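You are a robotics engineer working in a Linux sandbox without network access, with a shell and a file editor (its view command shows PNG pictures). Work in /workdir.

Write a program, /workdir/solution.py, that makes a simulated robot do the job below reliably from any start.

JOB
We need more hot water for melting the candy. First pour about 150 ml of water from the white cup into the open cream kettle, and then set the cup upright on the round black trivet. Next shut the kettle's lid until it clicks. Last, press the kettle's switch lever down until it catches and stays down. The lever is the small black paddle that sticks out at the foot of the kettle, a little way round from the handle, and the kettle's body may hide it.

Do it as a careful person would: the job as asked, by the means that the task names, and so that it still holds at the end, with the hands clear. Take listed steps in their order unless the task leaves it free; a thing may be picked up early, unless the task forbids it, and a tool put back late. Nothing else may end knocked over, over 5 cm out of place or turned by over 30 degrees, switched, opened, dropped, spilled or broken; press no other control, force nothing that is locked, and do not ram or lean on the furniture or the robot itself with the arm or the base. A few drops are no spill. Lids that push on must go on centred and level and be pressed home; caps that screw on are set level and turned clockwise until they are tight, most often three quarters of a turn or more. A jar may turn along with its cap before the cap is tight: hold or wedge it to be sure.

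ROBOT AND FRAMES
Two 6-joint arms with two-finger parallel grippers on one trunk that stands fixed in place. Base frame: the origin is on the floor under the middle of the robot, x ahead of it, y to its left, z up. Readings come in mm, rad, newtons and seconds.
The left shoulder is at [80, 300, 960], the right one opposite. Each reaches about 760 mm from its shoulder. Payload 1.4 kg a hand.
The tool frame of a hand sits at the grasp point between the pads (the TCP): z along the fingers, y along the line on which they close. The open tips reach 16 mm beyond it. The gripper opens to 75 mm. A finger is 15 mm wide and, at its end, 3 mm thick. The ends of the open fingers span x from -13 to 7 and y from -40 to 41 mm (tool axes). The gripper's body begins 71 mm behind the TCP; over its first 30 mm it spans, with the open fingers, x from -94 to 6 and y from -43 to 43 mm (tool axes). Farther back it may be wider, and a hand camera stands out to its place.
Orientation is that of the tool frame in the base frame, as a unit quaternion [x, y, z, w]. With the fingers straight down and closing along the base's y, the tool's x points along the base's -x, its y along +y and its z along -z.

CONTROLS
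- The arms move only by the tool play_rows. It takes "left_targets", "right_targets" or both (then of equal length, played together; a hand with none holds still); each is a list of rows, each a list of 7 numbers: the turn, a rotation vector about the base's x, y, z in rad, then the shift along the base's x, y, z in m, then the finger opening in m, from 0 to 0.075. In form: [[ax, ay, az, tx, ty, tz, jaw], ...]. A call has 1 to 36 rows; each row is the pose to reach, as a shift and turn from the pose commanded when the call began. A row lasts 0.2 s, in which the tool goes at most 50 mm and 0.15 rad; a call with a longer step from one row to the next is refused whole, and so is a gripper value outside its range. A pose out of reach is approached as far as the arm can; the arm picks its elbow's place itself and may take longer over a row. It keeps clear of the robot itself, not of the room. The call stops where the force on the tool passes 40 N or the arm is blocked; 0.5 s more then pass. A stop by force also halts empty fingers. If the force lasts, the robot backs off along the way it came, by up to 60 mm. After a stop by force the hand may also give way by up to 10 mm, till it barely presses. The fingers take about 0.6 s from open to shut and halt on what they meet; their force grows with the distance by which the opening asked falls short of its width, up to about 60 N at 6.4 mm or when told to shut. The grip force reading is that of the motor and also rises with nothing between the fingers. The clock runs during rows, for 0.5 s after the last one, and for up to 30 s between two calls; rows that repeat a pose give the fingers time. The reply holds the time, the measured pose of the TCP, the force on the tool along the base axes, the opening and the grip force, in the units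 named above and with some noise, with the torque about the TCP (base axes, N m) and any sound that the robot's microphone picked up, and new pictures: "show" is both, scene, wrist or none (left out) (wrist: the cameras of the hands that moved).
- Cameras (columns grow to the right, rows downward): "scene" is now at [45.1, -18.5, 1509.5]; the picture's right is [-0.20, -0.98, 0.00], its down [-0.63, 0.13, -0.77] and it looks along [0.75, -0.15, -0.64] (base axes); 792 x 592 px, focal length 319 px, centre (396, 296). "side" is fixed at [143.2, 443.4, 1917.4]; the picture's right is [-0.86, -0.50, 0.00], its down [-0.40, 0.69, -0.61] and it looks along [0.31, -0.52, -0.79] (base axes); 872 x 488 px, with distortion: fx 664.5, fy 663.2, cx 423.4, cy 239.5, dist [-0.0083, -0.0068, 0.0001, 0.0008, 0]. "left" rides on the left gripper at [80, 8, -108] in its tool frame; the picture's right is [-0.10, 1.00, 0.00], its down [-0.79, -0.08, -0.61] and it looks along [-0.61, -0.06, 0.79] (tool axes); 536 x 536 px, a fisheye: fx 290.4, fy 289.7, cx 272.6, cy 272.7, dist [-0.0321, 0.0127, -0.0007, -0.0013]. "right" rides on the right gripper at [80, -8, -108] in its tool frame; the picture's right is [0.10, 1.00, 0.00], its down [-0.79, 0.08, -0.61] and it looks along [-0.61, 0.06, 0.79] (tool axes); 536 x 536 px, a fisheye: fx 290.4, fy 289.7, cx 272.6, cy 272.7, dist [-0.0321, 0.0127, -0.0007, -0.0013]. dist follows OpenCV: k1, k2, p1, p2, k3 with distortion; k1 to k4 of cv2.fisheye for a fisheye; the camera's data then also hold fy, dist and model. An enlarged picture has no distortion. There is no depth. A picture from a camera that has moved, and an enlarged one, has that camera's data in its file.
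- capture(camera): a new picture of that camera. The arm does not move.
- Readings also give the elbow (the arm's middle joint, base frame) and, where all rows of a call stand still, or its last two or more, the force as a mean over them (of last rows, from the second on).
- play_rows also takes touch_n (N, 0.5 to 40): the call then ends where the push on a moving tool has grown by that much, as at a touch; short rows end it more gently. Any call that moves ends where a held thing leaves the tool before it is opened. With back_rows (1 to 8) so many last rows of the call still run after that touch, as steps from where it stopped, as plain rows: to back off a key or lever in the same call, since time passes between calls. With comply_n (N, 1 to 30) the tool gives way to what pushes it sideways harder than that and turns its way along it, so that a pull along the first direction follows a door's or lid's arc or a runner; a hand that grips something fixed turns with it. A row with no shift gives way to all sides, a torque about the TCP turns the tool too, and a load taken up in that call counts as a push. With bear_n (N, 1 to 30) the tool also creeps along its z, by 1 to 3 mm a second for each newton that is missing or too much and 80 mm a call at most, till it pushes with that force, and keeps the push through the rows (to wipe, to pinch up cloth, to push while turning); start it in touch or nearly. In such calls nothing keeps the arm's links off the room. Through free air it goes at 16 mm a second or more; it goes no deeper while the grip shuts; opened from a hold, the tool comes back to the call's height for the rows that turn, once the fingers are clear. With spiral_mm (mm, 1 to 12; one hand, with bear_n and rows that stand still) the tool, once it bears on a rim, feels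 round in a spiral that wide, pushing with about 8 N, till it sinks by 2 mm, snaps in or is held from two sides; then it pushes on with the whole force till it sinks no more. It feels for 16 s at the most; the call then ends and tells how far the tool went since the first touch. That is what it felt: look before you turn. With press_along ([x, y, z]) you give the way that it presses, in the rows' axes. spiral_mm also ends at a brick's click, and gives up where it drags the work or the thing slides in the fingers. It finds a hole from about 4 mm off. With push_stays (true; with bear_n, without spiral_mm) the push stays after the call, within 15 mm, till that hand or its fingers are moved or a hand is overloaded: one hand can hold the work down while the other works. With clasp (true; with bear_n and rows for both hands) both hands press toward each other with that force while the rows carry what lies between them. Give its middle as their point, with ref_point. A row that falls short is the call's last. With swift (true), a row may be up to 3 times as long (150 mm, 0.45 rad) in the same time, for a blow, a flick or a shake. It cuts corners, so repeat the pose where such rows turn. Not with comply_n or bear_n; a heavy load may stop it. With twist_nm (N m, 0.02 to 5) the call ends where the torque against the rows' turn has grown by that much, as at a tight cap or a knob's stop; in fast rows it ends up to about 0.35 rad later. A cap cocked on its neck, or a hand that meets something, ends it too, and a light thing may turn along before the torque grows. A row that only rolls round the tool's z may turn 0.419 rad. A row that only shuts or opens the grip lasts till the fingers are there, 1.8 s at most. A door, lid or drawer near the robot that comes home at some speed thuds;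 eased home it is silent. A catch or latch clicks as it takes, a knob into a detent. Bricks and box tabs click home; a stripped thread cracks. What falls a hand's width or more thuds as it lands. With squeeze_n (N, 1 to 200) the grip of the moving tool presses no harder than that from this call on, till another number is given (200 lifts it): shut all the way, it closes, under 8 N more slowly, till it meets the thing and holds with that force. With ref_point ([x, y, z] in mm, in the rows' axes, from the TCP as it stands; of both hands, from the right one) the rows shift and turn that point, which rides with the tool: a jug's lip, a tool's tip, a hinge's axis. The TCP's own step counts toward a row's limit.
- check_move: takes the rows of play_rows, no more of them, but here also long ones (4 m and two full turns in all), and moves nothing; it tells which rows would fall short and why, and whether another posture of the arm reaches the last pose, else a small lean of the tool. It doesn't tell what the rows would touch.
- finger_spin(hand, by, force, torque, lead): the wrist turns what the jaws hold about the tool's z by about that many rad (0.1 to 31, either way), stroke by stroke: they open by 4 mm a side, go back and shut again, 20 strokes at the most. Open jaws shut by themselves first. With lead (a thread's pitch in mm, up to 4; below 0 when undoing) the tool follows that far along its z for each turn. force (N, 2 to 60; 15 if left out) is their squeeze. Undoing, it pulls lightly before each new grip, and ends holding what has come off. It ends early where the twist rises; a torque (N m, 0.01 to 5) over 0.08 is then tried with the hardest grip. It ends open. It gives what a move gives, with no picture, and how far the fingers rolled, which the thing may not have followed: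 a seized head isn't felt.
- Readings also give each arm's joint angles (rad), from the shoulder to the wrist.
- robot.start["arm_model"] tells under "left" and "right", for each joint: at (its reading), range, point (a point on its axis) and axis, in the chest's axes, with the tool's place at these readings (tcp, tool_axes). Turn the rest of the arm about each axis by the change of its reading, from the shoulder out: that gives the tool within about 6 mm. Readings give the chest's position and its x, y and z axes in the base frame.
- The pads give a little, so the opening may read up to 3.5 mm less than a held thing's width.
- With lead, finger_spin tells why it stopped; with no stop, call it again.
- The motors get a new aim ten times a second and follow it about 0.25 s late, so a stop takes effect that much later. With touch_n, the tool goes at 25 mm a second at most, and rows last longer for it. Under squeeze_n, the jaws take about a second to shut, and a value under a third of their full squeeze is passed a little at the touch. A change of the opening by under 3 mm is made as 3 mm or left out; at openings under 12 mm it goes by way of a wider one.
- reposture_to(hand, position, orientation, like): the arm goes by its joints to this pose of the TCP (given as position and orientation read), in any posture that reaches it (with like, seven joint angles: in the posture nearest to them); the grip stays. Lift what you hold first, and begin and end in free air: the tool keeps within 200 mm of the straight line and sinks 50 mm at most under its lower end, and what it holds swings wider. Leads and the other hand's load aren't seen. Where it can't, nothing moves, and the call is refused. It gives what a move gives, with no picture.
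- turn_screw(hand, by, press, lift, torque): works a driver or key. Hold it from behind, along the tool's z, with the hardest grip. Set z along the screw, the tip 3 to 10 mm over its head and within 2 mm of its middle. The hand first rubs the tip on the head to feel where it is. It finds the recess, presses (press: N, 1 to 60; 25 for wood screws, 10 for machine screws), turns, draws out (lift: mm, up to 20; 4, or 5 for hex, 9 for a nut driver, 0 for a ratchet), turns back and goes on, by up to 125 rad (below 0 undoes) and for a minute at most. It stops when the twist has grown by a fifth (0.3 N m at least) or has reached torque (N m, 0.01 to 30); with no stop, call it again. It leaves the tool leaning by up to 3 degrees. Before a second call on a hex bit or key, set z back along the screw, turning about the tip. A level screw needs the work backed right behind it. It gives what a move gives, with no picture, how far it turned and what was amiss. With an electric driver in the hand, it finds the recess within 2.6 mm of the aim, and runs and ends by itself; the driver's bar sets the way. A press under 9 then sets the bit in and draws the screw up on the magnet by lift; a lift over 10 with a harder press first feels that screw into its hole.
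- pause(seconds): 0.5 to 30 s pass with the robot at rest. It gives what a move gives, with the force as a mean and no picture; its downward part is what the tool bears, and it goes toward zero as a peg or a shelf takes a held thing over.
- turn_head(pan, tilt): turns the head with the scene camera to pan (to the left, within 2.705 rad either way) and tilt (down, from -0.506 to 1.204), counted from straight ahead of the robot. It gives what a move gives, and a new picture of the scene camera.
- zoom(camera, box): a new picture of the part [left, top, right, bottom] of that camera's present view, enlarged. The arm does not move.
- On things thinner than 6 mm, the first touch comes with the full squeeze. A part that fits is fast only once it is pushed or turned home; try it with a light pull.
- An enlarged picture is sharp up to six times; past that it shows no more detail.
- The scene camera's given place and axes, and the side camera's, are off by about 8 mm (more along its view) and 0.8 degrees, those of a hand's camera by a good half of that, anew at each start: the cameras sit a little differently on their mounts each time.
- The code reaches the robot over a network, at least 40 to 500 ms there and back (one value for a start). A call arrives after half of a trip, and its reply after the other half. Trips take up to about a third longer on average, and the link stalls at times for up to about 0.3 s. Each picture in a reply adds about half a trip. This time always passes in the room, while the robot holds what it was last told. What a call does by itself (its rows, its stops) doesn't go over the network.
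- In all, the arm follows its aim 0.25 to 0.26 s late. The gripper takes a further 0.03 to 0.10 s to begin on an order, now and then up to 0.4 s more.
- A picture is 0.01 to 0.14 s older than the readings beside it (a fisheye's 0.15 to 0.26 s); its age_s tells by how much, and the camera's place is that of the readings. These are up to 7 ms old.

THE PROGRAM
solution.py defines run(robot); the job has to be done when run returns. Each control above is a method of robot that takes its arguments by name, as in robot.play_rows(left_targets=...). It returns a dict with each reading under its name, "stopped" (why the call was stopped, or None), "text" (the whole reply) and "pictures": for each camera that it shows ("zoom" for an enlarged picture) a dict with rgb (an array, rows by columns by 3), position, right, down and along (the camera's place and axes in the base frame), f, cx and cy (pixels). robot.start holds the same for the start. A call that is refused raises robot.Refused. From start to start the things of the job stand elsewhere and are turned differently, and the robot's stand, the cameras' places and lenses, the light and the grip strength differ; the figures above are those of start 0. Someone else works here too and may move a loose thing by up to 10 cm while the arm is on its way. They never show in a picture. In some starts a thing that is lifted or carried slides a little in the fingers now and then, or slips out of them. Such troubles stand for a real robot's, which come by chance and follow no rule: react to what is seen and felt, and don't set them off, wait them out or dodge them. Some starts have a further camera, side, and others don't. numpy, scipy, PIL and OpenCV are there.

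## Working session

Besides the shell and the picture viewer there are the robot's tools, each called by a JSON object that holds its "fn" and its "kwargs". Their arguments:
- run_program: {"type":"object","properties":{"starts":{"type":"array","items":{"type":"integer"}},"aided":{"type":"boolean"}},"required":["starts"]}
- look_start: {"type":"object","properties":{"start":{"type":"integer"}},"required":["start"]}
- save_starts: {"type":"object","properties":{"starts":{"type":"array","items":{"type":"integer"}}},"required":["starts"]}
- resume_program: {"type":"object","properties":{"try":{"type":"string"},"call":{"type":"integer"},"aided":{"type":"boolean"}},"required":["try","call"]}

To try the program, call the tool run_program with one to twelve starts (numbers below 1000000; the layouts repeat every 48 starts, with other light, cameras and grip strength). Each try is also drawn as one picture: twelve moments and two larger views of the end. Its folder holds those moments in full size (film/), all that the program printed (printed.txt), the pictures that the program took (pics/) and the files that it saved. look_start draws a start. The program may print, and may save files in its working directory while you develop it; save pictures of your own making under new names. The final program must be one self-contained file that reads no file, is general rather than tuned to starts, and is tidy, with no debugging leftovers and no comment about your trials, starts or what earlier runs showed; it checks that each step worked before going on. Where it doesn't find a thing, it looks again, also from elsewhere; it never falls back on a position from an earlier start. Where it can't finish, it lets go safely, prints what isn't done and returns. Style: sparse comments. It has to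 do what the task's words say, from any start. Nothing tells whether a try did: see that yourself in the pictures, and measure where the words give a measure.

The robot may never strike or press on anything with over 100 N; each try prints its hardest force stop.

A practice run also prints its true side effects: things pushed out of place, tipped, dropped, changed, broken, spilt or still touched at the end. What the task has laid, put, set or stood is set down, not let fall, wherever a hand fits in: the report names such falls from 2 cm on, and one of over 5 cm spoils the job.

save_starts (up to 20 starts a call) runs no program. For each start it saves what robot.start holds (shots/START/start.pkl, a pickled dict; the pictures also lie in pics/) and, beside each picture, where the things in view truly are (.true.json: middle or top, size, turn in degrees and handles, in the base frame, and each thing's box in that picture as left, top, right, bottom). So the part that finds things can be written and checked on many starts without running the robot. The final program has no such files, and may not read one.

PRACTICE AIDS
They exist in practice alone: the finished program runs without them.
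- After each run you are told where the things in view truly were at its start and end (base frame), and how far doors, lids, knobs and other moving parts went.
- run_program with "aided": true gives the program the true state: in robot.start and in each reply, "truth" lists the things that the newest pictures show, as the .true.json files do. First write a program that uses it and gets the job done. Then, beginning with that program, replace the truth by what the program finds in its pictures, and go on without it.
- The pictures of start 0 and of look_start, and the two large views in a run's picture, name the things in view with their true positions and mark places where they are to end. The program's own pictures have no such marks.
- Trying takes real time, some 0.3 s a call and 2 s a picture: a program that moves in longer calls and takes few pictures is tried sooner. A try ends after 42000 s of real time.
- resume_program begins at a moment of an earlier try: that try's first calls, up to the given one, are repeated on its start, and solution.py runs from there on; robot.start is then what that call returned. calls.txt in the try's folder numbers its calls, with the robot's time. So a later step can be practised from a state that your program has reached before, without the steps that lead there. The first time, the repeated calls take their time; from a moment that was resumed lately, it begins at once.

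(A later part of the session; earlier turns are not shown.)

{"fn": "run_program", "kwargs": {"starts": [7718,522,7801,8812,9185,4627,1262,4276,4802,4251,6396,9029]}}

```text
start 7718: the program ran to its end; ended at 299 s after 111 calls; force stops 0; side effects: none; picture: runs/043_start7718/film.png
truly, at the start (base frame, mm): white cup middle [430.0, 11.0, 958.0], turned -8.0 degrees; kettle middle [550.0, 230.0, 1024.0], turned 110.0 degrees; trivet middle [415.0, -176.0, 919.0], turned 77.0 degrees; kettle lid middle [542.0, 250.0, 1182.0], turned to 82.0 degrees (shut 0.0, open 82.0); kettle switch middle [633.0, 285.0, 948.0], turned to 0.0 degrees (shut 0.0, open 14.0); hob four zone key middle [422.0, 543.0, 916.0], slid to -0.0 (shut 0.0, open 2.0); oven temperature dial middle [315.0, 503.0, 816.0], turned to -0.0 degrees (shut 0.0, open 260.0); kettle base middle [561.0, 200.0, 921.0], turned -71.0 degrees; hob three zone key middle [422.0, 583.0, 916.0], slid to -0.0 (shut 0.0, open 2.0); hob two zone key middle [422.0, 623.0, 916.0], slid to -0.0 (shut 0.0, open 2.0); hob one zone key middle [422.0, 663.0, 916.0], slid to -0.0 (shut 0.0, open 2.0)
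truly, at the end (base frame, mm): white cup middle [422.0, -174.0, 976.0], turned -41.0 degrees; kettle middle [550.0, 230.0, 1024.0], turned 110.0 degrees; trivet middle [415.0, -176.0, 919.0], turned 77.0 degrees; kettle lid middle [559.0, 203.0, 1125.0], turned to -0.0 degrees (shut 0.0, open 82.0); kettle switch middle [632.0, 284.0, 939.0], turned to 14.0 degrees (shut 0.0, open 14.0); hob four zone key middle [422.0, 543.0, 916.0], slid to -0.0 (shut 0.0, open 2.0); hob three zone key middle [422.0, 583.0, 916.0], slid to -0.0 (shut 0.0, open 2.0); oven temperature dial middle [315.0, 503.0, 816.0], turned to -0.0 degrees (shut 0.0, open 260.0); hob two zone key middle [422.0, 623.0, 916.0], slid to -0.0 (shut 0.0, open 2.0); hob plus key middle [422.0, 723.0, 916.0], slid to -0.0 (shut 0.0, open 2.0); kettle base middle [561.0, 200.0, 921.0], turned -71.0 degrees
truly, parts that move: kettle lid turns from 0 (shut) to 82 (open) degrees: 82 at the start, -0 to 82 on the way, -0 at the end; kettle switch turns from 0 (shut) to 14 (open) degrees: 0 at the start, 0 to 14 on the way, 14 at the end; hob four zone key slides from 0 (shut) to 2 (open) mm: -0 at the start, -0 to -0 on the way, -0 at the end; oven temperature dial turns from 0 (shut) to 260 (open) degrees: -0 at the start, -0 to -0 on the way, -0 at the end; hob three zone key slides from 0 (shut) to 2 (open) mm: -0 at the start, -0 to -0 on the way, -0 at the end; hob two zone key slides from 0 (shut) to 2 (open) mm: -0 at the start, -0 to -0 on the way, -0 at the end; hob one zone key slides from 0 (shut) to 2 (open) mm: -0 at the start, -0 to -0 on the way, -0 at the end; hob plus key slides from 0 (shut) to 2 (open) mm: -0 at the start, -0 to -0 on the way, -0 at the end
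Poured about 149 ml.
Done.

start 522: the program ran to its end; ended at 344 s after 115 calls; force stops 0; side effects: none; picture: runs/043_start522/film.png
truly, at the start (base frame, mm): white cup middle [560.0, 10.0, 958.0], turned 180.0 degrees; kettle middle [700.0, 230.0, 1024.0], turned 110.0 degrees; trivet middle [569.0, -230.0, 921.0], turned 83.0 degrees; kettle lid middle [692.0, 250.0, 1182.0], turned to 82.0 degrees (shut 0.0, open 82.0); kettle switch middle [783.0, 285.0, 948.0], turned to 0.0 degrees (shut 0.0, open 14.0); oven temperature dial middle [465.0, 503.0, 816.0], turned to -0.0 degrees (shut 0.0, open 260.0); hob four zone key middle [572.0, 543.0, 916.0], slid to -0.0 (shut 0.0, open 2.0); hob three zone key middle [572.0, 583.0, 916.0], slid to -0.0 (shut 0.0, open 2.0); kettle base middle [711.0, 200.0, 921.0], turned -71.0 degrees; hob two zone key middle [572.0, 623.0, 916.0], slid to -0.0 (shut 0.0, open 2.0); hob one zone key middle [572.0, 663.0, 916.0], slid to -0.0 (shut 0.0, open 2.0); kitchen unit cupboard door middle [527.0, 95.0, 515.0], turned to 0.0 degrees (shut 0.0, open 94.0)
truly, at the end (base frame, mm): white cup middle [579.0, -230.0, 977.0], turned 138.0 degrees; kettle middle [699.0, 230.0, 1024.0], turned 110.0 degrees; trivet middle [569.0, -230.0, 921.0], turned 83.0 degrees; kettle lid middle [708.0, 203.0, 1125.0], turned to -0.0 degrees (shut 0.0, open 82.0); kettle switch middle [781.0, 284.0, 939.0], turned to 14.0 degrees (shut 0.0, open 14.0); oven temperature dial middle [465.0, 503.0, 816.0], turned to -0.0 degrees (shut 0.0, open 260.0); hob four zone key middle [572.0, 543.0, 916.0], slid to -0.0 (shut 0.0, open 2.0); hob three zone key middle [572.0, 583.0, 916.0], slid to -0.0 (shut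 0.0, open 2.0); hob two zone key middle [572.0, 623.0, 916.0], slid to -0.0 (shut 0.0, open 2.0); hob one zone key middle [572.0, 663.0, 916.0], slid to -0.0 (shut 0.0, open 2.0); hob plus key middle [572.0, 723.0, 916.0], slid to -0.0 (shut 0.0, open 2.0)
truly, parts that move: kettle lid turns from 0 (shut) to 82 (open) degrees: 82 at the start, -0 to 82 on the way, -0 at the end; kettle switch turns from 0 (shut) to 14 (open) degrees: 0 at the start, 0 to 14 on the way, 14 at the end; oven temperature dial turns from 0 (shut) to 260 (open) degrees: -0 at the start, -0 to -0 on the way, -0 at the end; hob four zone key slides from 0 (shut) to 2 (open) mm: -0 at the start, -0 to -0 on the way, -0 at the end; hob three zone key slides from 0 (shut) to 2 (open) mm: -0 at the start, -0 to -0 on the way, -0 at the end; hob two zone key slides from 0 (shut) to 2 (open) mm: -0 at the start, -0 to -0 on the way, -0 at the end; hob one zone key slides from 0 (shut) to 2 (open) mm: -0 at the start, -0 to -0 on the way, -0 at the end; kitchen unit cupboard door turns from 0 (shut) to 94 (open) degrees: 0 at the start, 0 to 0 on the way, 0 at the end
Poured about 150 ml.
Done.

start 7801: the program ran to its end; ended at 274 s after 84 calls; force stops 0; side effects: none; picture: runs/043_start7801/film.png
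truly, at the start (base frame, mm): white cup middle [425.0, -108.0, 958.0], turned 9.0 degrees; kettle middle [550.0, 130.0, 1024.0], turned 110.0 degrees; trivet middle [528.0, -312.0, 919.0], turned -116.0 degrees; kettle lid middle [542.0, 150.0, 1182.0], turned to 82.0 degrees (shut 0.0, open 82.0); kettle switch middle [633.0, 185.0, 948.0], turned to 0.0 degrees (shut 0.0, open 14.0); hob four zone key middle [422.0, 443.0, 916.0], slid to -0.0 (shut 0.0, open 2.0); oven temperature dial middle [315.0, 403.0, 816.0], turned to 0.0 degrees (shut 0.0, open 260.0); hob three zone key middle [422.0, 483.0, 916.0], slid to -0.0 (shut 0.0, open 2.0); hob two zone key middle [422.0, 523.0, 916.0], slid to -0.0 (shut 0.0, open 2.0); hob one zone key middle [422.0, 563.0, 916.0], slid to -0.0 (shut 0.0, open 2.0); kettle base middle [561.0, 100.0, 921.0], turned -71.0 degrees; hob plus key middle [422.0, 623.0, 916.0], slid to -0.0 (shut 0.0, open 2.0); hob minus key middle [422.0, 663.0, 916.0], slid to -0.0 (shut 0.0, open 2.0); hob power key middle [422.0, 703.0, 916.0], slid to -0.0 (shut 0.0, open 2.0)
truly, at the end (base frame, mm): white cup middle [538.0, -315.0, 976.0], turned -34.0 degrees; kettle middle [550.0, 130.0, 1024.0], turned 110.0 degrees; trivet middle [528.0, -312.0, 919.0], turned -116.0 degrees; kettle lid middle [559.0, 103.0, 1125.0], turned to -0.0 degrees (shut 0.0, open 82.0); kettle switch middle [632.0, 184.0, 939.0], turned to 14.0 degrees (shut 0.0, open 14.0); hob three zone key middle [422.0, 483.0, 916.0], slid to -0.0 (shut 0.0, open 2.0); hob four zone key middle [422.0, 443.0, 916.0], slid to -0.0 (shut 0.0, open 2.0); hob two zone key middle [422.0, 523.0, 916.0], slid to -0.0 (shut 0.0, open 2.0); hob one zone key middle [422.0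, 563.0, 916.0], slid to -0.0 (shut 0.0, open 2.0); oven temperature dial middle [315.0, 403.0, 816.0], turned to 0.0 degrees (shut 0.0, open 260.0); hob plus key middle [422.0, 623.0, 916.0], slid to -0.0 (shut 0.0, open 2.0); hob minus key middle [422.0, 663.0, 916.0], slid to -0.0 (shut 0.0, open 2.0)
truly, parts that move: kettle lid turns from 0 (shut) to 82 (open) degrees: 82 at the start, -0 to 82 on the way, -0 at the end; kettle switch turns from 0 (shut) to 14 (open) degrees: 0 at the start, 0 to 14 on the way, 14 at the end; hob four zone key slides from 0 (shut) to 2 (open) mm: -0 at the start, -0 to -0 on the way, -0 at the end; oven temperature dial turns from 0 (shut) to 260 (open) degrees: 0 at the start, 0 to 0 on the way, 0 at the end; hob three zone key slides from 0 (shut) to 2 (open) mm: -0 at the start, -0 to -0 on the way, -0 at the end; hob two zone key slides from 0 (shut) to 2 (open) mm: -0 at the start, -0 to -0 on the way, -0 at the end; hob one zone key slides from 0 (shut) to 2 (open) mm: -0 at the start, -0 to -0 on the way, -0 at the end; hob plus key slides from 0 (shut) to 2 (open) mm: -0 at the start, -0 to -0 on the way, -0 at the end
Poured about 151 ml.
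Done.

start 8812: the program ran to its end; ended at 236 s after 84 calls; force stops 0; side effects: none; picture: runs/043_start8812/film.png
truly, at the start (base frame, mm): white cup middle [383.0, -187.0, 958.0], turned 113.0 degrees; kettle middle [550.0, 80.0, 1024.0], turned 110.0 degrees; trivet middle [589.0, -284.0, 919.0], turned -100.0 degrees; kettle lid middle [542.0, 100.0, 1182.0], turned to 82.0 degrees (shut 0.0, open 82.0); kettle switch middle [633.0, 135.0, 948.0], turned to 0.0 degrees (shut 0.0, open 14.0); hob three zone key middle [422.0, 433.0, 916.0], slid to -0.0 (shut 0.0, open 2.0); oven temperature dial middle [315.0, 353.0, 816.0], turned to -0.0 degrees (shut 0.0, open 260.0); hob two zone key middle [422.0, 473.0, 916.0], slid to -0.0 (shut 0.0, open 2.0); hob one zone key middle [422.0, 513.0, 916.0], slid to -0.0 (shut 0.0, open 2.0); hob plus key middle [422.0, 573.0, 916.0], slid to -0.0 (shut 0.0, open 2.0); hob minus key middle [422.0, 613.0, 916.0], slid to -0.0 (shut 0.0, open 2.0); kettle base middle [561.0, 50.0, 921.0], turned -71.0 degrees; hob power key middle [422.0, 653.0, 916.0], slid to -0.0 (shut 0.0, open 2.0)
truly, at the end (base frame, mm): white cup middle [597.0, -283.0, 976.0], turned 87.0 degrees; kettle middle [550.0, 80.0, 1024.0], turned 110.0 degrees; trivet middle [589.0, -284.0, 919.0], turned -100.0 degrees; kettle lid middle [559.0, 53.0, 1125.0], turned to -0.0 degrees (shut 0.0, open 82.0); kettle switch middle [632.0, 134.0, 939.0], turned to 14.0 degrees (shut 0.0, open 14.0); hob two zone key middle [422.0, 473.0, 916.0], slid to -0.0 (shut 0.0, open 2.0); hob one zone key middle [422.0, 513.0, 916.0], slid to -0.0 (shut 0.0, open 2.0); hob three zone key middle [422.0, 433.0, 916.0],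 slid to -0.0 (shut 0.0, open 2.0); hob four zone key middle [422.0, 393.0, 916.0], slid to -0.0 (shut 0.0, open 2.0); hob plus key middle [422.0, 573.0, 916.0], slid to -0.0 (shut 0.0, open 2.0); hob minus key middle [422.0, 613.0, 916.0], slid to -0.0 (shut 0.0, open 2.0); oven temperature dial middle [315.0, 353.0, 816.0], turned to -0.0 degrees (shut 0.0, open 260.0); hob power key middle [422.0, 653.0, 916.0], slid to -0.0 (shut 0.0, open 2.0); oven mode dial middle [315.0, 693.0, 816.0], turned to -0.0 degrees (shut 0.0, open 270.0)
truly, parts that move: kettle lid turns from 0 (shut) to 82 (open) degrees: 82 at the start, -0 to 82 on the way, -0 at the end; kettle switch turns from 0 (shut) to 14 (open) degrees: 0 at the start, 0 to 14 on the way, 14 at the end; hob three zone key slides from 0 (shut) to 2 (open) mm: -0 at the start, -0 to -0 on the way, -0 at the end; oven temperature dial turns from 0 (shut) to 260 (open) degrees: -0 at the start, -0 to -0 on the way, -0 at the end; hob two zone key slides from 0 (shut) to 2 (open) mm: -0 at the start, -0 to -0 on the way, -0 at the end; hob one zone key slides from 0 (shut) to 2 (open) mm: -0 at the start, -0 to -0 on the way, -0 at the end; hob plus key slides from 0 (shut) to 2 (open) mm: -0 at the start, -0 to -0 on the way, -0 at the end; hob minus key slides from 0 (shut) to 2 (open) mm: -0 at the start, -0 to -0 on the way, -0 at the end
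Poured about 141 ml.
Done.

start 9185: the program ran to its end; ended at 254 s after 86 calls; force stops 0; side effects: none; picture: runs/043_start9185/film.png
truly, at the start (base frame, mm): white cup middle [455.0, -39.0, 958.0], turned 148.0 degrees; kettle middle [550.0, 180.0, 1024.0], turned 110.0 degrees; trivet middle [480.0, -237.0, 919.0], turned 69.0 degrees; kettle lid middle [542.0, 200.0, 1182.0], turned to 82.0 degrees (shut 0.0, open 82.0); kettle switch middle [633.0, 235.0, 948.0], turned to 0.0 degrees (shut 0.0, open 14.0); hob four zone key middle [422.0, 493.0, 916.0], slid to -0.0 (shut 0.0, open 2.0); oven temperature dial middle [315.0, 453.0, 816.0], turned to 0.0 degrees (shut 0.0, open 260.0); hob three zone key middle [422.0, 533.0, 916.0], slid to -0.0 (shut 0.0, open 2.0); kettle base middle [561.0, 150.0, 921.0], turned -71.0 degrees; hob two zone key middle [422.0, 573.0, 916.0], slid to -0.0 (shut 0.0, open 2.0); hob one zone key middle [422.0, 613.0, 916.0], slid to -0.0 (shut 0.0, open 2.0); hob plus key middle [422.0, 673.0, 916.0], slid to -0.0 (shut 0.0, open 2.0); hob minus key middle [422.0, 713.0, 916.0], slid to -0.0 (shut 0.0, open 2.0)
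truly, at the end (base frame, mm): white cup middle [483.0, -239.0, 976.0], turned 102.0 degrees; kettle middle [550.0, 180.0, 1024.0], turned 110.0 degrees; trivet middle [480.0, -237.0, 919.0], turned 69.0 degrees; kettle lid middle [559.0, 153.0, 1125.0], turned to -0.0 degrees (shut 0.0, open 82.0); kettle switch middle [632.0, 234.0, 939.0], turned to 14.0 degrees (shut 0.0, open 14.0); hob four zone key middle [422.0, 493.0, 916.0], slid to -0.0 (shut 0.0, open 2.0); hob three zone key middle [422.0, 533.0, 916.0], slid to -0.0 (shut 0.0, open 2.0); hob two zone key middle [422.0, 573.0, 916.0], slid to -0.0 (shut 0.0, open 2.0); oven temperature dial middle [315.0, 453.0, 816.0], turned to 0.0 degrees (shut 0.0, open 260.0); hob one zone key middle [422.0, 613.0, 916.0], slid to -0.0 (shut 0.0, open 2.0); hob plus key middle [422.0, 673.0, 916.0], slid to -0.0 (shut 0.0, open 2.0); hob power key middle [422.0, 753.0, 916.0], slid to -0.0 (shut 0.0, open 2.0)
truly, parts that move: kettle lid turns from 0 (shut) to 82 (open) degrees: 82 at the start, -0 to 82 on the way, -0 at the end; kettle switch turns from 0 (shut) to 14 (open) degrees: 0 at the start, 0 to 14 on the way, 14 at the end; hob four zone key slides from 0 (shut) to 2 (open) mm: -0 at the start, -0 to -0 on the way, -0 at the end; oven temperature dial turns from 0 (shut) to 260 (open) degrees: 0 at the start, 0 to 0 on the way, 0 at the end; hob three zone key slides from 0 (shut) to 2 (open) mm: -0 at the start, -0 to -0 on the way, -0 at the end; hob two zone key slides from 0 (shut) to 2 (open) mm: -0 at the start, -0 to -0 on the way, -0 at the end; hob one zone key slides from 0 (shut) to 2 (open) mm: -0 at the start, -0 to -0 on the way, -0 at the end; hob plus key slides from 0 (shut) to 2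 (open) mm: -0 at the start, -0 to -0 on the way, -0 at the end
Poured about 155 ml.
Done.

start 4627: the program ran to its end; ended at 267 s after 89 calls; force stops 0; side effects: none; picture: runs/043_start4627/film.png
truly, at the start (base frame, mm): white cup middle [460.0, -90.0, 958.0], turned 180.0 degrees; kettle middle [600.0, 130.0, 1024.0], turned 110.0 degrees; trivet middle [516.0, -297.0, 919.0], turned 153.0 degrees; kettle lid middle [592.0, 150.0, 1182.0], turned to 82.0 degrees (shut 0.0, open 82.0); kettle switch middle [683.0, 185.0, 948.0], turned to 0.0 degrees (shut 0.0, open 14.0); oven temperature dial middle [365.0, 403.0, 816.0], turned to -0.0 degrees (shut 0.0, open 260.0); hob four zone key middle [472.0, 443.0, 916.0], slid to -0.0 (shut 0.0, open 2.0); hob three zone key middle [472.0, 483.0, 916.0], slid to -0.0 (shut 0.0, open 2.0); hob two zone key middle [472.0, 523.0, 916.0], slid to -0.0 (shut 0.0, open 2.0); hob one zone key middle [472.0, 563.0, 916.0], slid to -0.0 (shut 0.0, open 2.0); kettle base middle [611.0, 100.0, 921.0], turned -71.0 degrees; hob plus key middle [472.0, 623.0, 916.0], slid to -0.0 (shut 0.0, open 2.0); hob minus key middle [472.0, 663.0, 916.0], slid to -0.0 (shut 0.0, open 2.0); hob power key middle [472.0, 703.0, 916.0], slid to -0.0 (shut 0.0, open 2.0)
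truly, at the end (base frame, mm): white cup middle [523.0, -296.0, 976.0], turned 153.0 degrees; kettle middle [600.0, 130.0, 1024.0], turned 110.0 degrees; trivet middle [516.0, -297.0, 919.0], turned 153.0 degrees; kettle lid middle [609.0, 103.0, 1125.0], turned to -0.0 degrees (shut 0.0, open 82.0); kettle switch middle [682.0, 184.0, 939.0], turned to 14.0 degrees (shut 0.0, open 14.0); hob three zone key middle [472.0, 483.0, 916.0], slid to -0.0 (shut 0.0, open 2.0); hob four zone key middle [472.0, 443.0, 916.0], slid to -0.0 (shut 0.0, open 2.0); hob two zone key middle [472.0, 523.0, 916.0], slid to -0.0 (shut 0.0, open 2.0); hob one zone key middle [472.0, 563.0, 916.0], slid to -0.0 (shut 0.0, open 2.0); oven temperature dial middle [365.0, 403.0, 816.0], turned to -0.0 degrees (shut 0.0, open 260.0); hob plus key middle [472.0, 623.0, 916.0], slid to -0.0 (shut 0.0, open 2.0); hob minus key middle [472.0, 663.0, 916.0], slid to -0.0 (shut 0.0, open 2.0); hob power key middle [472.0, 703.0, 916.0], slid to -0.0 (shut 0.0, open 2.0)
truly, parts that move: kettle lid turns from 0 (shut) to 82 (open) degrees: 82 at the start, -0 to 82 on the way, -0 at the end; kettle switch turns from 0 (shut) to 14 (open) degrees: 0 at the start, 0 to 14 on the way, 14 at the end; oven temperature dial turns from 0 (shut) to 260 (open) degrees: -0 at the start, -0 to -0 on the way, -0 at the end; hob four zone key slides from 0 (shut) to 2 (open) mm: -0 at the start, -0 to -0 on the way, -0 at the end; hob three zone key slides from 0 (shut) to 2 (open) mm: -0 at the start, -0 to -0 on the way, -0 at the end; hob two zone key slides from 0 (shut) to 2 (open) mm: -0 at the start, -0 to -0 on the way, -0 at the end; hob one zone key slides from 0 (shut) to 2 (open) mm: -0 at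 the start, -0 to -0 on the way, -0 at the end; hob plus key slides from 0 (shut) to 2 (open) mm: -0 at the start, -0 to -0 on the way, -0 at the end
Poured about 149 ml.
Done.

start 1262: the program ran to its end; ended at 249 s after 90 calls; force stops 0; side effects: none; picture: runs/043_start1262/film.png
truly, at the start (base frame, mm): white cup middle [422.0, -158.0, 958.0], turned 84.0 degrees; kettle middle [600.0, 30.0, 1024.0], turned 110.0 degrees; trivet middle [502.0, -348.0, 919.0], turned -87.0 degrees; kettle lid middle [592.0, 50.0, 1182.0], turned to 82.0 degrees (shut 0.0, open 82.0); kettle switch middle [683.0, 85.0, 948.0], turned to 0.0 degrees (shut 0.0, open 14.0); oven temperature dial middle [365.0, 303.0, 816.0], turned to 0.0 degrees (shut 0.0, open 260.0); hob four zone key middle [472.0, 343.0, 916.0], slid to -0.0 (shut 0.0, open 2.0); hob one zone key middle [472.0, 463.0, 916.0], slid to -0.0 (shut 0.0, open 2.0); hob plus key middle [472.0, 523.0, 916.0], slid to -0.0 (shut 0.0, open 2.0); hob minus key middle [472.0, 563.0, 916.0], slid to -0.0 (shut 0.0, open 2.0); hob power key middle [472.0, 603.0, 916.0], slid to -0.0 (shut 0.0, open 2.0); oven mode dial middle [365.0, 643.0, 816.0], turned to 0.0 degrees (shut 0.0, open 270.0); oven door middle [394.0, 473.0, 530.0], turned to -0.0 degrees (shut 0.0, open 88.0); kettle base middle [611.0, 0.0, 921.0], turned -71.0 degrees; kitchen unit cupboard door middle [427.0, -105.0, 515.0], turned to 0.0 degrees (shut 0.0, open 94.0)
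truly, at the end (base frame, mm): white cup middle [511.0, -351.0, 976.0], turned 45.0 degrees; kettle middle [600.0, 30.0, 1024.0], turned 110.0 degrees; trivet middle [502.0, -348.0, 919.0], turned -87.0 degrees; kettle lid middle [609.0, 3.0, 1125.0], turned to -0.0 degrees (shut 0.0, open 82.0); kettle switch middle [682.0, 84.0, 939.0], turned to 14.0 degrees (shut 0.0, open 14.0); hob one zone key middle [472.0, 463.0, 916.0], slid to -0.0 (shut 0.0, open 2.0); hob plus key middle [472.0, 523.0, 916.0], slid to -0.0 (shut 0.0, open 2.0); hob two zone key middle [472.0, 423.0, 916.0], slid to -0.0 (shut 0.0, open 2.0); hob minus key middle [472.0, 563.0, 916.0], slid to -0.0 (shut 0.0, open 2.0); hob three zone key middle [472.0, 383.0, 916.0], slid to -0.0 (shut 0.0, open 2.0); hob power key middle [472.0, 603.0, 916.0], slid to -0.0 (shut 0.0, open 2.0); hob four zone key middle [472.0, 343.0, 916.0], slid to -0.0 (shut 0.0, open 2.0); oven mode dial middle [365.0, 643.0, 816.0], turned to 0.0 degrees (shut 0.0, open 270.0); oven temperature dial middle [365.0, 303.0, 816.0], turned to 0.0 degrees (shut 0.0, open 260.0)
truly, parts that move: kettle lid turns from 0 (shut) to 82 (open) degrees: 82 at the start, -0 to 82 on the way, -0 at the end; kettle switch turns from 0 (shut) to 14 (open) degrees: 0 at the start, 0 to 14 on the way, 14 at the end; oven temperature dial turns from 0 (shut) to 260 (open) degrees: 0 at the start, 0 to 0 on the way, 0 at the end; hob four zone key slides from 0 (shut) to 2 (open) mm: -0 at the start, -0 to -0 on the way, -0 at the end; hob one zone key slides from 0 (shut) to 2 (open) mm: -0 at the start, -0 to -0 on the way, -0 at the end; hob plus key slides from 0 (shut) to 2 (open) mm: -0 at the start, -0 to -0 on the way,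 -0 at the end; hob minus key slides from 0 (shut) to 2 (open) mm: -0 at the start, -0 to -0 on the way, -0 at the end; hob power key slides from 0 (shut) to 2 (open) mm: -0 at the start, -0 to -0 on the way, -0 at the end
Poured about 154 ml.
Done.

start 4276: the program ran to its end; ended at 341 s after 115 calls; force stops 0; side effects: none; picture: runs/043_start4276/film.png
truly, at the start (base frame, mm): white cup middle [425.0, -117.0, 958.0], turned -120.0 degrees; kettle middle [600.0, 130.0, 1024.0], turned 110.0 degrees; trivet middle [622.0, -289.0, 919.0], turned -66.0 degrees; kettle lid middle [592.0, 150.0, 1182.0], turned to 82.0 degrees (shut 0.0, open 82.0); kettle switch middle [683.0, 185.0, 948.0], turned to 0.0 degrees (shut 0.0, open 14.0); oven temperature dial middle [365.0, 403.0, 816.0], turned to 0.0 degrees (shut 0.0, open 260.0); hob three zone key middle [472.0, 483.0, 916.0], slid to -0.0 (shut 0.0, open 2.0); hob two zone key middle [472.0, 523.0, 916.0], slid to -0.0 (shut 0.0, open 2.0); hob one zone key middle [472.0, 563.0, 916.0], slid to -0.0 (shut 0.0, open 2.0); kettle base middle [611.0, 100.0, 921.0], turned -71.0 degrees; hob plus key middle [472.0, 623.0, 916.0], slid to -0.0 (shut 0.0, open 2.0); hob minus key middle [472.0, 663.0, 916.0], slid to -0.0 (shut 0.0, open 2.0); hob power key middle [472.0, 703.0, 916.0], slid to -0.0 (shut 0.0, open 2.0)
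truly, at the end (base frame, mm): white cup middle [633.0, -293.0, 976.0], turned -170.0 degrees; kettle middle [600.0, 130.0, 1024.0], turned 110.0 degrees; trivet middle [622.0, -289.0, 919.0], turned -66.0 degrees; kettle lid middle [609.0, 103.0, 1125.0], turned to -0.0 degrees (shut 0.0, open 82.0); kettle switch middle [682.0, 184.0, 939.0], turned to 14.0 degrees (shut 0.0, open 14.0); hob three zone key middle [472.0, 483.0, 916.0], slid to -0.0 (shut 0.0, open 2.0); hob two zone key middle [472.0, 523.0, 916.0], slid to -0.0 (shut 0.0, open 2.0); hob four zone key middle [472.0, 443.0, 916.0], slid to -0.0 (shut 0.0, open 2.0); hob one zone key middle [472.0, 563.0, 916.0], slid to -0.0 (shut 0.0, open 2.0); oven temperature dial middle [365.0, 403.0, 816.0], turned to 0.0 degrees (shut 0.0, open 260.0); hob plus key middle [472.0, 623.0, 916.0], slid to -0.0 (shut 0.0, open 2.0); hob minus key middle [472.0, 663.0, 916.0], slid to -0.0 (shut 0.0, open 2.0); hob power key middle [472.0, 703.0, 916.0], slid to -0.0 (shut 0.0, open 2.0)
truly, parts that move: kettle lid turns from 0 (shut) to 82 (open) degrees: 82 at the start, -0 to 82 on the way, -0 at the end; kettle switch turns from 0 (shut) to 14 (open) degrees: 0 at the start, 0 to 14 on the way, 14 at the end; oven temperature dial turns from 0 (shut) to 260 (open) degrees: 0 at the start, 0 to 0 on the way, 0 at the end; hob three zone key slides from 0 (shut) to 2 (open) mm: -0 at the start, -0 to -0 on the way, -0 at the end; hob two zone key slides from 0 (shut) to 2 (open) mm: -0 at the start, -0 to -0 on the way, -0 at the end; hob one zone key slides from 0 (shut) to 2 (open) mm: -0 at the start, -0 to -0 on the way, -0 at the end; hob plus key slides from 0 (shut) to 2 (open) mm: -0 at the start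, -0 to -0 on the way, -0 at the end; hob minus key slides from 0 (shut) to 2 (open) mm: -0 at the start, -0 to -0 on the way, -0 at the end
Setback: the cup does not reach over the kettle in this hold
Poured about 140 ml.
Done.

start 4802: the program ran to its end; ended at 267 s after 85 calls; force stops 0; side effects: none; picture: runs/043_start4802/film.png
truly, at the start (base frame, mm): white cup middle [529.0, -54.0, 958.0], turned -171.0 degrees; kettle middle [550.0, 180.0, 1024.0], turned 110.0 degrees; trivet middle [514.0, -225.0, 919.0], turned 12.0 degrees; kettle lid middle [542.0, 200.0, 1182.0], turned to 82.0 degrees (shut 0.0, open 82.0); kettle switch middle [633.0, 235.0, 948.0], turned to 0.0 degrees (shut 0.0, open 14.0); hob four zone key middle [422.0, 493.0, 916.0], slid to -0.0 (shut 0.0, open 2.0); oven temperature dial middle [315.0, 453.0, 816.0], turned to -0.0 degrees (shut 0.0, open 260.0); hob three zone key middle [422.0, 533.0, 916.0], slid to -0.0 (shut 0.0, open 2.0); kettle base middle [561.0, 150.0, 921.0], turned -71.0 degrees; hob two zone key middle [422.0, 573.0, 916.0], slid to -0.0 (shut 0.0, open 2.0); hob one zone key middle [422.0, 613.0, 916.0], slid to -0.0 (shut 0.0, open 2.0); hob plus key middle [422.0, 673.0, 916.0], slid to -0.0 (shut 0.0, open 2.0); hob minus key middle [422.0, 713.0, 916.0], slid to -0.0 (shut 0.0, open 2.0)
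truly, at the end (base frame, mm): white cup middle [521.0, -227.0, 976.0], turned 161.0 degrees; kettle middle [550.0, 180.0, 1024.0], turned 110.0 degrees; trivet middle [514.0, -225.0, 919.0], turned 12.0 degrees; kettle lid middle [559.0, 153.0, 1125.0], turned to -0.0 degrees (shut 0.0, open 82.0); kettle switch middle [632.0, 234.0, 939.0], turned to 14.0 degrees (shut 0.0, open 14.0); hob four zone key middle [422.0, 493.0, 916.0], slid to -0.0 (shut 0.0, open 2.0); hob three zone key middle [422.0, 533.0, 916.0], slid to -0.0 (shut 0.0, open 2.0); hob two zone key middle [422.0, 573.0, 916.0], slid to -0.0 (shut 0.0, open 2.0); hob one zone key middle [422.0, 613.0, 916.0], slid to -0.0 (shut 0.0, open 2.0); oven temperature dial middle [315.0, 453.0, 816.0], turned to -0.0 degrees (shut 0.0, open 260.0); oven mode dial middle [315.0, 793.0, 816.0], turned to -0.0 degrees (shut 0.0, open 270.0)
truly, parts that move: kettle lid turns from 0 (shut) to 82 (open) degrees: 82 at the start, -0 to 82 on the way, -0 at the end; kettle switch turns from 0 (shut) to 14 (open) degrees: 0 at the start, 0 to 14 on the way, 14 at the end; hob four zone key slides from 0 (shut) to 2 (open) mm: -0 at the start, -0 to -0 on the way, -0 at the end; oven temperature dial turns from 0 (shut) to 260 (open) degrees: -0 at the start, -0 to -0 on the way, -0 at the end; hob three zone key slides from 0 (shut) to 2 (open) mm: -0 at the start, -0 to -0 on the way, -0 at the end; hob two zone key slides from 0 (shut) to 2 (open) mm: -0 at the start, -0 to -0 on the way, -0 at the end; hob one zone key slides from 0 (shut) to 2 (open) mm: -0 at the start, -0 to -0 on the way, -0 at the end; hob plus key slides from 0 (shut) to 2 (open) mm: -0 at the start, -0 to -0 on the way, -0 at the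 end
Poured about 146 ml.
Done.

start 4251: the program ran to its end; ended at 284 s after 95 calls; force stops 0; side effects: none; picture: runs/043_start4251/film.png
truly, at the start (base frame, mm): white cup middle [462.0, -26.0, 958.0], turned 175.0 degrees; kettle middle [650.0, 80.0, 1024.0], turned 110.0 degrees; trivet middle [614.0, -344.0, 919.0], turned 175.0 degrees; kettle lid middle [642.0, 100.0, 1182.0], turned to 82.0 degrees (shut 0.0, open 82.0); kettle switch middle [733.0, 135.0, 948.0], turned to 0.0 degrees (shut 0.0, open 14.0); oven temperature dial middle [415.0, 353.0, 816.0], turned to -0.0 degrees (shut 0.0, open 260.0); hob three zone key middle [522.0, 433.0, 916.0], slid to -0.0 (shut 0.0, open 2.0); hob two zone key middle [522.0, 473.0, 916.0], slid to -0.0 (shut 0.0, open 2.0); hob one zone key middle [522.0, 513.0, 916.0], slid to -0.0 (shut 0.0, open 2.0); hob plus key middle [522.0, 573.0, 916.0], slid to -0.0 (shut 0.0, open 2.0); hob minus key middle [522.0, 613.0, 916.0], slid to -0.0 (shut 0.0, open 2.0); oven mode dial middle [415.0, 693.0, 816.0], turned to -0.0 degrees (shut 0.0, open 270.0); hob power key middle [522.0, 653.0, 916.0], slid to -0.0 (shut 0.0, open 2.0); kettle base middle [661.0, 50.0, 921.0], turned -71.0 degrees; oven door middle [444.0, 523.0, 530.0], turned to -0.0 degrees (shut 0.0, open 88.0)
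truly, at the end (base frame, mm): white cup middle [624.0, -343.0, 976.0], turned 128.0 degrees; kettle middle [650.0, 79.0, 1024.0], turned 110.0 degrees; trivet middle [614.0, -344.0, 919.0], turned 175.0 degrees; kettle lid middle [659.0, 52.0, 1125.0], turned to -0.0 degrees (shut 0.0, open 82.0); kettle switch middle [732.0, 133.0, 939.0], turned to 14.0 degrees (shut 0.0, open 14.0); hob two zone key middle [522.0, 473.0, 916.0], slid to -0.0 (shut 0.0, open 2.0); hob one zone key middle [522.0, 513.0, 916.0], slid to -0.0 (shut 0.0, open 2.0); hob three zone key middle [522.0, 433.0, 916.0], slid to -0.0 (shut 0.0, open 2.0); hob four zone key middle [522.0, 393.0, 916.0], slid to -0.0 (shut 0.0, open 2.0); oven temperature dial middle [415.0, 353.0, 816.0], turned to -0.0 degrees (shut 0.0, open 260.0)
truly, parts that move: kettle lid turns from 0 (shut) to 82 (open) degrees: 82 at the start, -0 to 82 on the way, -0 at the end; kettle switch turns from 0 (shut) to 14 (open) degrees: 0 at the start, 0 to 14 on the way, 14 at the end; oven temperature dial turns from 0 (shut) to 260 (open) degrees: -0 at the start, -0 to -0 on the way, -0 at the end; hob three zone key slides from 0 (shut) to 2 (open) mm: -0 at the start, -0 to -0 on the way, -0 at the end; hob two zone key slides from 0 (shut) to 2 (open) mm: -0 at the start, -0 to -0 on the way, -0 at the end; hob one zone key slides from 0 (shut) to 2 (open) mm: -0 at the start, -0 to -0 on the way, -0 at the end; hob plus key slides from 0 (shut) to 2 (open) mm: -0 at the start, -0 to -0 on the way, -0 at the end; hob minus key slides from 0 (shut) to 2 (open) mm: -0 at the start, -0 to -0 on the way, -0 at the end
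Poured about 147 ml.
Done.

start 6396: the program ran to its end; ended at 312 s after 115 calls; force stops 0; side effects: none; picture: runs/043_start6396/film.png
truly, at the start (base frame, mm): white cup middle [464.0, -89.0, 958.0], turned -108.0 degrees; kettle middle [600.0, 180.0, 1024.0], turned 110.0 degrees; trivet middle [478.0, -256.0, 919.0], turned 89.0 degrees; kettle lid middle [592.0, 200.0, 1182.0], turned to 82.0 degrees (shut 0.0, open 82.0); kettle switch middle [683.0, 235.0, 948.0], turned to 0.0 degrees (shut 0.0, open 14.0); oven temperature dial middle [365.0, 453.0, 816.0], turned to -0.0 degrees (shut 0.0, open 260.0); hob four zone key middle [472.0, 493.0, 916.0], slid to -0.0 (shut 0.0, open 2.0); hob three zone key middle [472.0, 533.0, 916.0], slid to -0.0 (shut 0.0, open 2.0); hob two zone key middle [472.0, 573.0, 916.0], slid to -0.0 (shut 0.0, open 2.0); kettle base middle [611.0, 150.0, 921.0], turned -71.0 degrees; hob one zone key middle [472.0, 613.0, 916.0], slid to -0.0 (shut 0.0, open 2.0); hob plus key middle [472.0, 673.0, 916.0], slid to -0.0 (shut 0.0, open 2.0); hob minus key middle [472.0, 713.0, 916.0], slid to -0.0 (shut 0.0, open 2.0)
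truly, at the end (base frame, mm): white cup middle [486.0, -255.0, 976.0], turned -131.0 degrees; kettle middle [600.0, 180.0, 1024.0], turned 110.0 degrees; trivet middle [478.0, -256.0, 919.0], turned 89.0 degrees; kettle lid middle [609.0, 153.0, 1125.0], turned to -0.0 degrees (shut 0.0, open 82.0); kettle switch middle [682.0, 234.0, 939.0], turned to 14.0 degrees (shut 0.0, open 14.0); hob four zone key middle [472.0, 493.0, 916.0], slid to -0.0 (shut 0.0, open 2.0); hob three zone key middle [472.0, 533.0, 916.0], slid to -0.0 (shut 0.0, open 2.0); oven temperature dial middle [365.0, 453.0, 816.0], turned to -0.0 degrees (shut 0.0, open 260.0); hob two zone key middle [472.0, 573.0, 916.0], slid to -0.0 (shut 0.0, open 2.0); hob one zone key middle [472.0, 613.0, 916.0], slid to -0.0 (shut 0.0, open 2.0); hob plus key middle [472.0, 673.0, 916.0], slid to -0.0 (shut 0.0, open 2.0); hob minus key middle [472.0, 713.0, 916.0], slid to -0.0 (shut 0.0, open 2.0)
truly, parts that move: kettle lid turns from 0 (shut) to 82 (open) degrees: 82 at the start, -0 to 82 on the way, -0 at the end; kettle switch turns from 0 (shut) to 14 (open) degrees: 0 at the start, 0 to 14 on the way, 14 at the end; oven temperature dial turns from 0 (shut) to 260 (open) degrees: -0 at the start, -0 to -0 on the way, -0 at the end; hob four zone key slides from 0 (shut) to 2 (open) mm: -0 at the start, -0 to -0 on the way, -0 at the end; hob three zone key slides from 0 (shut) to 2 (open) mm: -0 at the start, -0 to -0 on the way, -0 at the end; hob two zone key slides from 0 (shut) to 2 (open) mm: -0 at the start, -0 to -0 on the way, -0 at the end; hob one zone key slides from 0 (shut) to 2 (open) mm: -0 at the start, -0 to -0 on the way, -0 at the end; hob plus key slides from 0 (shut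) to 2 (open) mm: -0 at the start, -0 to -0 on the way, -0 at the end
Poured about 145 ml.
Done.

start 9029: the program ran to its end; ended at 244 s after 87 calls; force stops 0; side effects: none; picture: runs/043_start9029/film.png
truly, at the start (base frame, mm): white cup middle [403.0, -141.0, 958.0], turned 89.0 degrees; kettle middle [550.0, 80.0, 1024.0], turned 110.0 degrees; trivet middle [460.0, -335.0, 919.0], turned 60.0 degrees; kettle lid middle [542.0, 100.0, 1182.0], turned to 82.0 degrees (shut 0.0, open 82.0); kettle switch middle [633.0, 135.0, 948.0], turned to 0.0 degrees (shut 0.0, open 14.0); hob four zone key middle [422.0, 393.0, 916.0], slid to -0.0 (shut 0.0, open 2.0); hob three zone key middle [422.0, 433.0, 916.0], slid to -0.0 (shut 0.0, open 2.0); oven temperature dial middle [315.0, 353.0, 816.0], turned to 0.0 degrees (shut 0.0, open 260.0); hob two zone key middle [422.0, 473.0, 916.0], slid to -0.0 (shut 0.0, open 2.0); hob one zone key middle [422.0, 513.0, 916.0], slid to -0.0 (shut 0.0, open 2.0); hob plus key middle [422.0, 573.0, 916.0], slid to -0.0 (shut 0.0, open 2.0); hob minus key middle [422.0, 613.0, 916.0], slid to -0.0 (shut 0.0, open 2.0); kettle base middle [561.0, 50.0, 921.0], turned -71.0 degrees; hob power key middle [422.0, 653.0, 916.0], slid to -0.0 (shut 0.0, open 2.0); oven mode dial middle [315.0, 693.0, 816.0], turned to -0.0 degrees (shut 0.0, open 270.0)
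truly, at the end (base frame, mm): white cup middle [473.0, -338.0, 976.0], turned 46.0 degrees; kettle middle [550.0, 80.0, 1024.0], turned 110.0 degrees; trivet middle [460.0, -335.0, 919.0], turned 60.0 degrees; kettle lid middle [559.0, 53.0, 1125.0], turned to -0.0 degrees (shut 0.0, open 82.0); kettle switch middle [632.0, 134.0, 939.0], turned to 14.0 degrees (shut 0.0, open 14.0); hob two zone key middle [422.0, 473.0, 916.0], slid to -0.0 (shut 0.0, open 2.0); hob one zone key middle [422.0, 513.0, 916.0], slid to -0.0 (shut 0.0, open 2.0); hob three zone key middle [422.0, 433.0, 916.0], slid to -0.0 (shut 0.0, open 2.0); hob four zone key middle [422.0, 393.0, 916.0], slid to -0.0 (shut 0.0, open 2.0); hob plus key middle [422.0, 573.0, 916.0], slid to -0.0 (shut 0.0, open 2.0); hob minus key middle [422.0, 613.0, 916.0], slid to -0.0 (shut 0.0, open 2.0); hob power key middle [422.0, 653.0, 916.0], slid to -0.0 (shut 0.0, open 2.0); oven temperature dial middle [315.0, 353.0, 816.0], turned to 0.0 degrees (shut 0.0, open 260.0); oven mode dial middle [315.0, 693.0, 816.0], turned to -0.0 degrees (shut 0.0, open 270.0)
truly, parts that move: kettle lid turns from 0 (shut) to 82 (open) degrees: 82 at the start, -0 to 82 on the way, -0 at the end; kettle switch turns from 0 (shut) to 14 (open) degrees: 0 at the start, 0 to 14 on the way, 14 at the end; hob four zone key slides from 0 (shut) to 2 (open) mm: -0 at the start, -0 to -0 on the way, -0 at the end; hob three zone key slides from 0 (shut) to 2 (open) mm: -0 at the start, -0 to -0 on the way, -0 at the end; oven temperature dial turns from 0 (shut) to 260 (open) degrees: 0 at the start, 0 to 0 on the way, 0 at the end; hob two zone key slides from 0 (shut) to 2 (open) mm: -0 at the start, -0 to -0 on the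 way, -0 at the end; hob one zone key slides from 0 (shut) to 2 (open) mm: -0 at the start, -0 to -0 on the way, -0 at the end; hob plus key slides from 0 (shut) to 2 (open) mm: -0 at the start, -0 to -0 on the way, -0 at the end
Poured about 149 ml.
Done.
```

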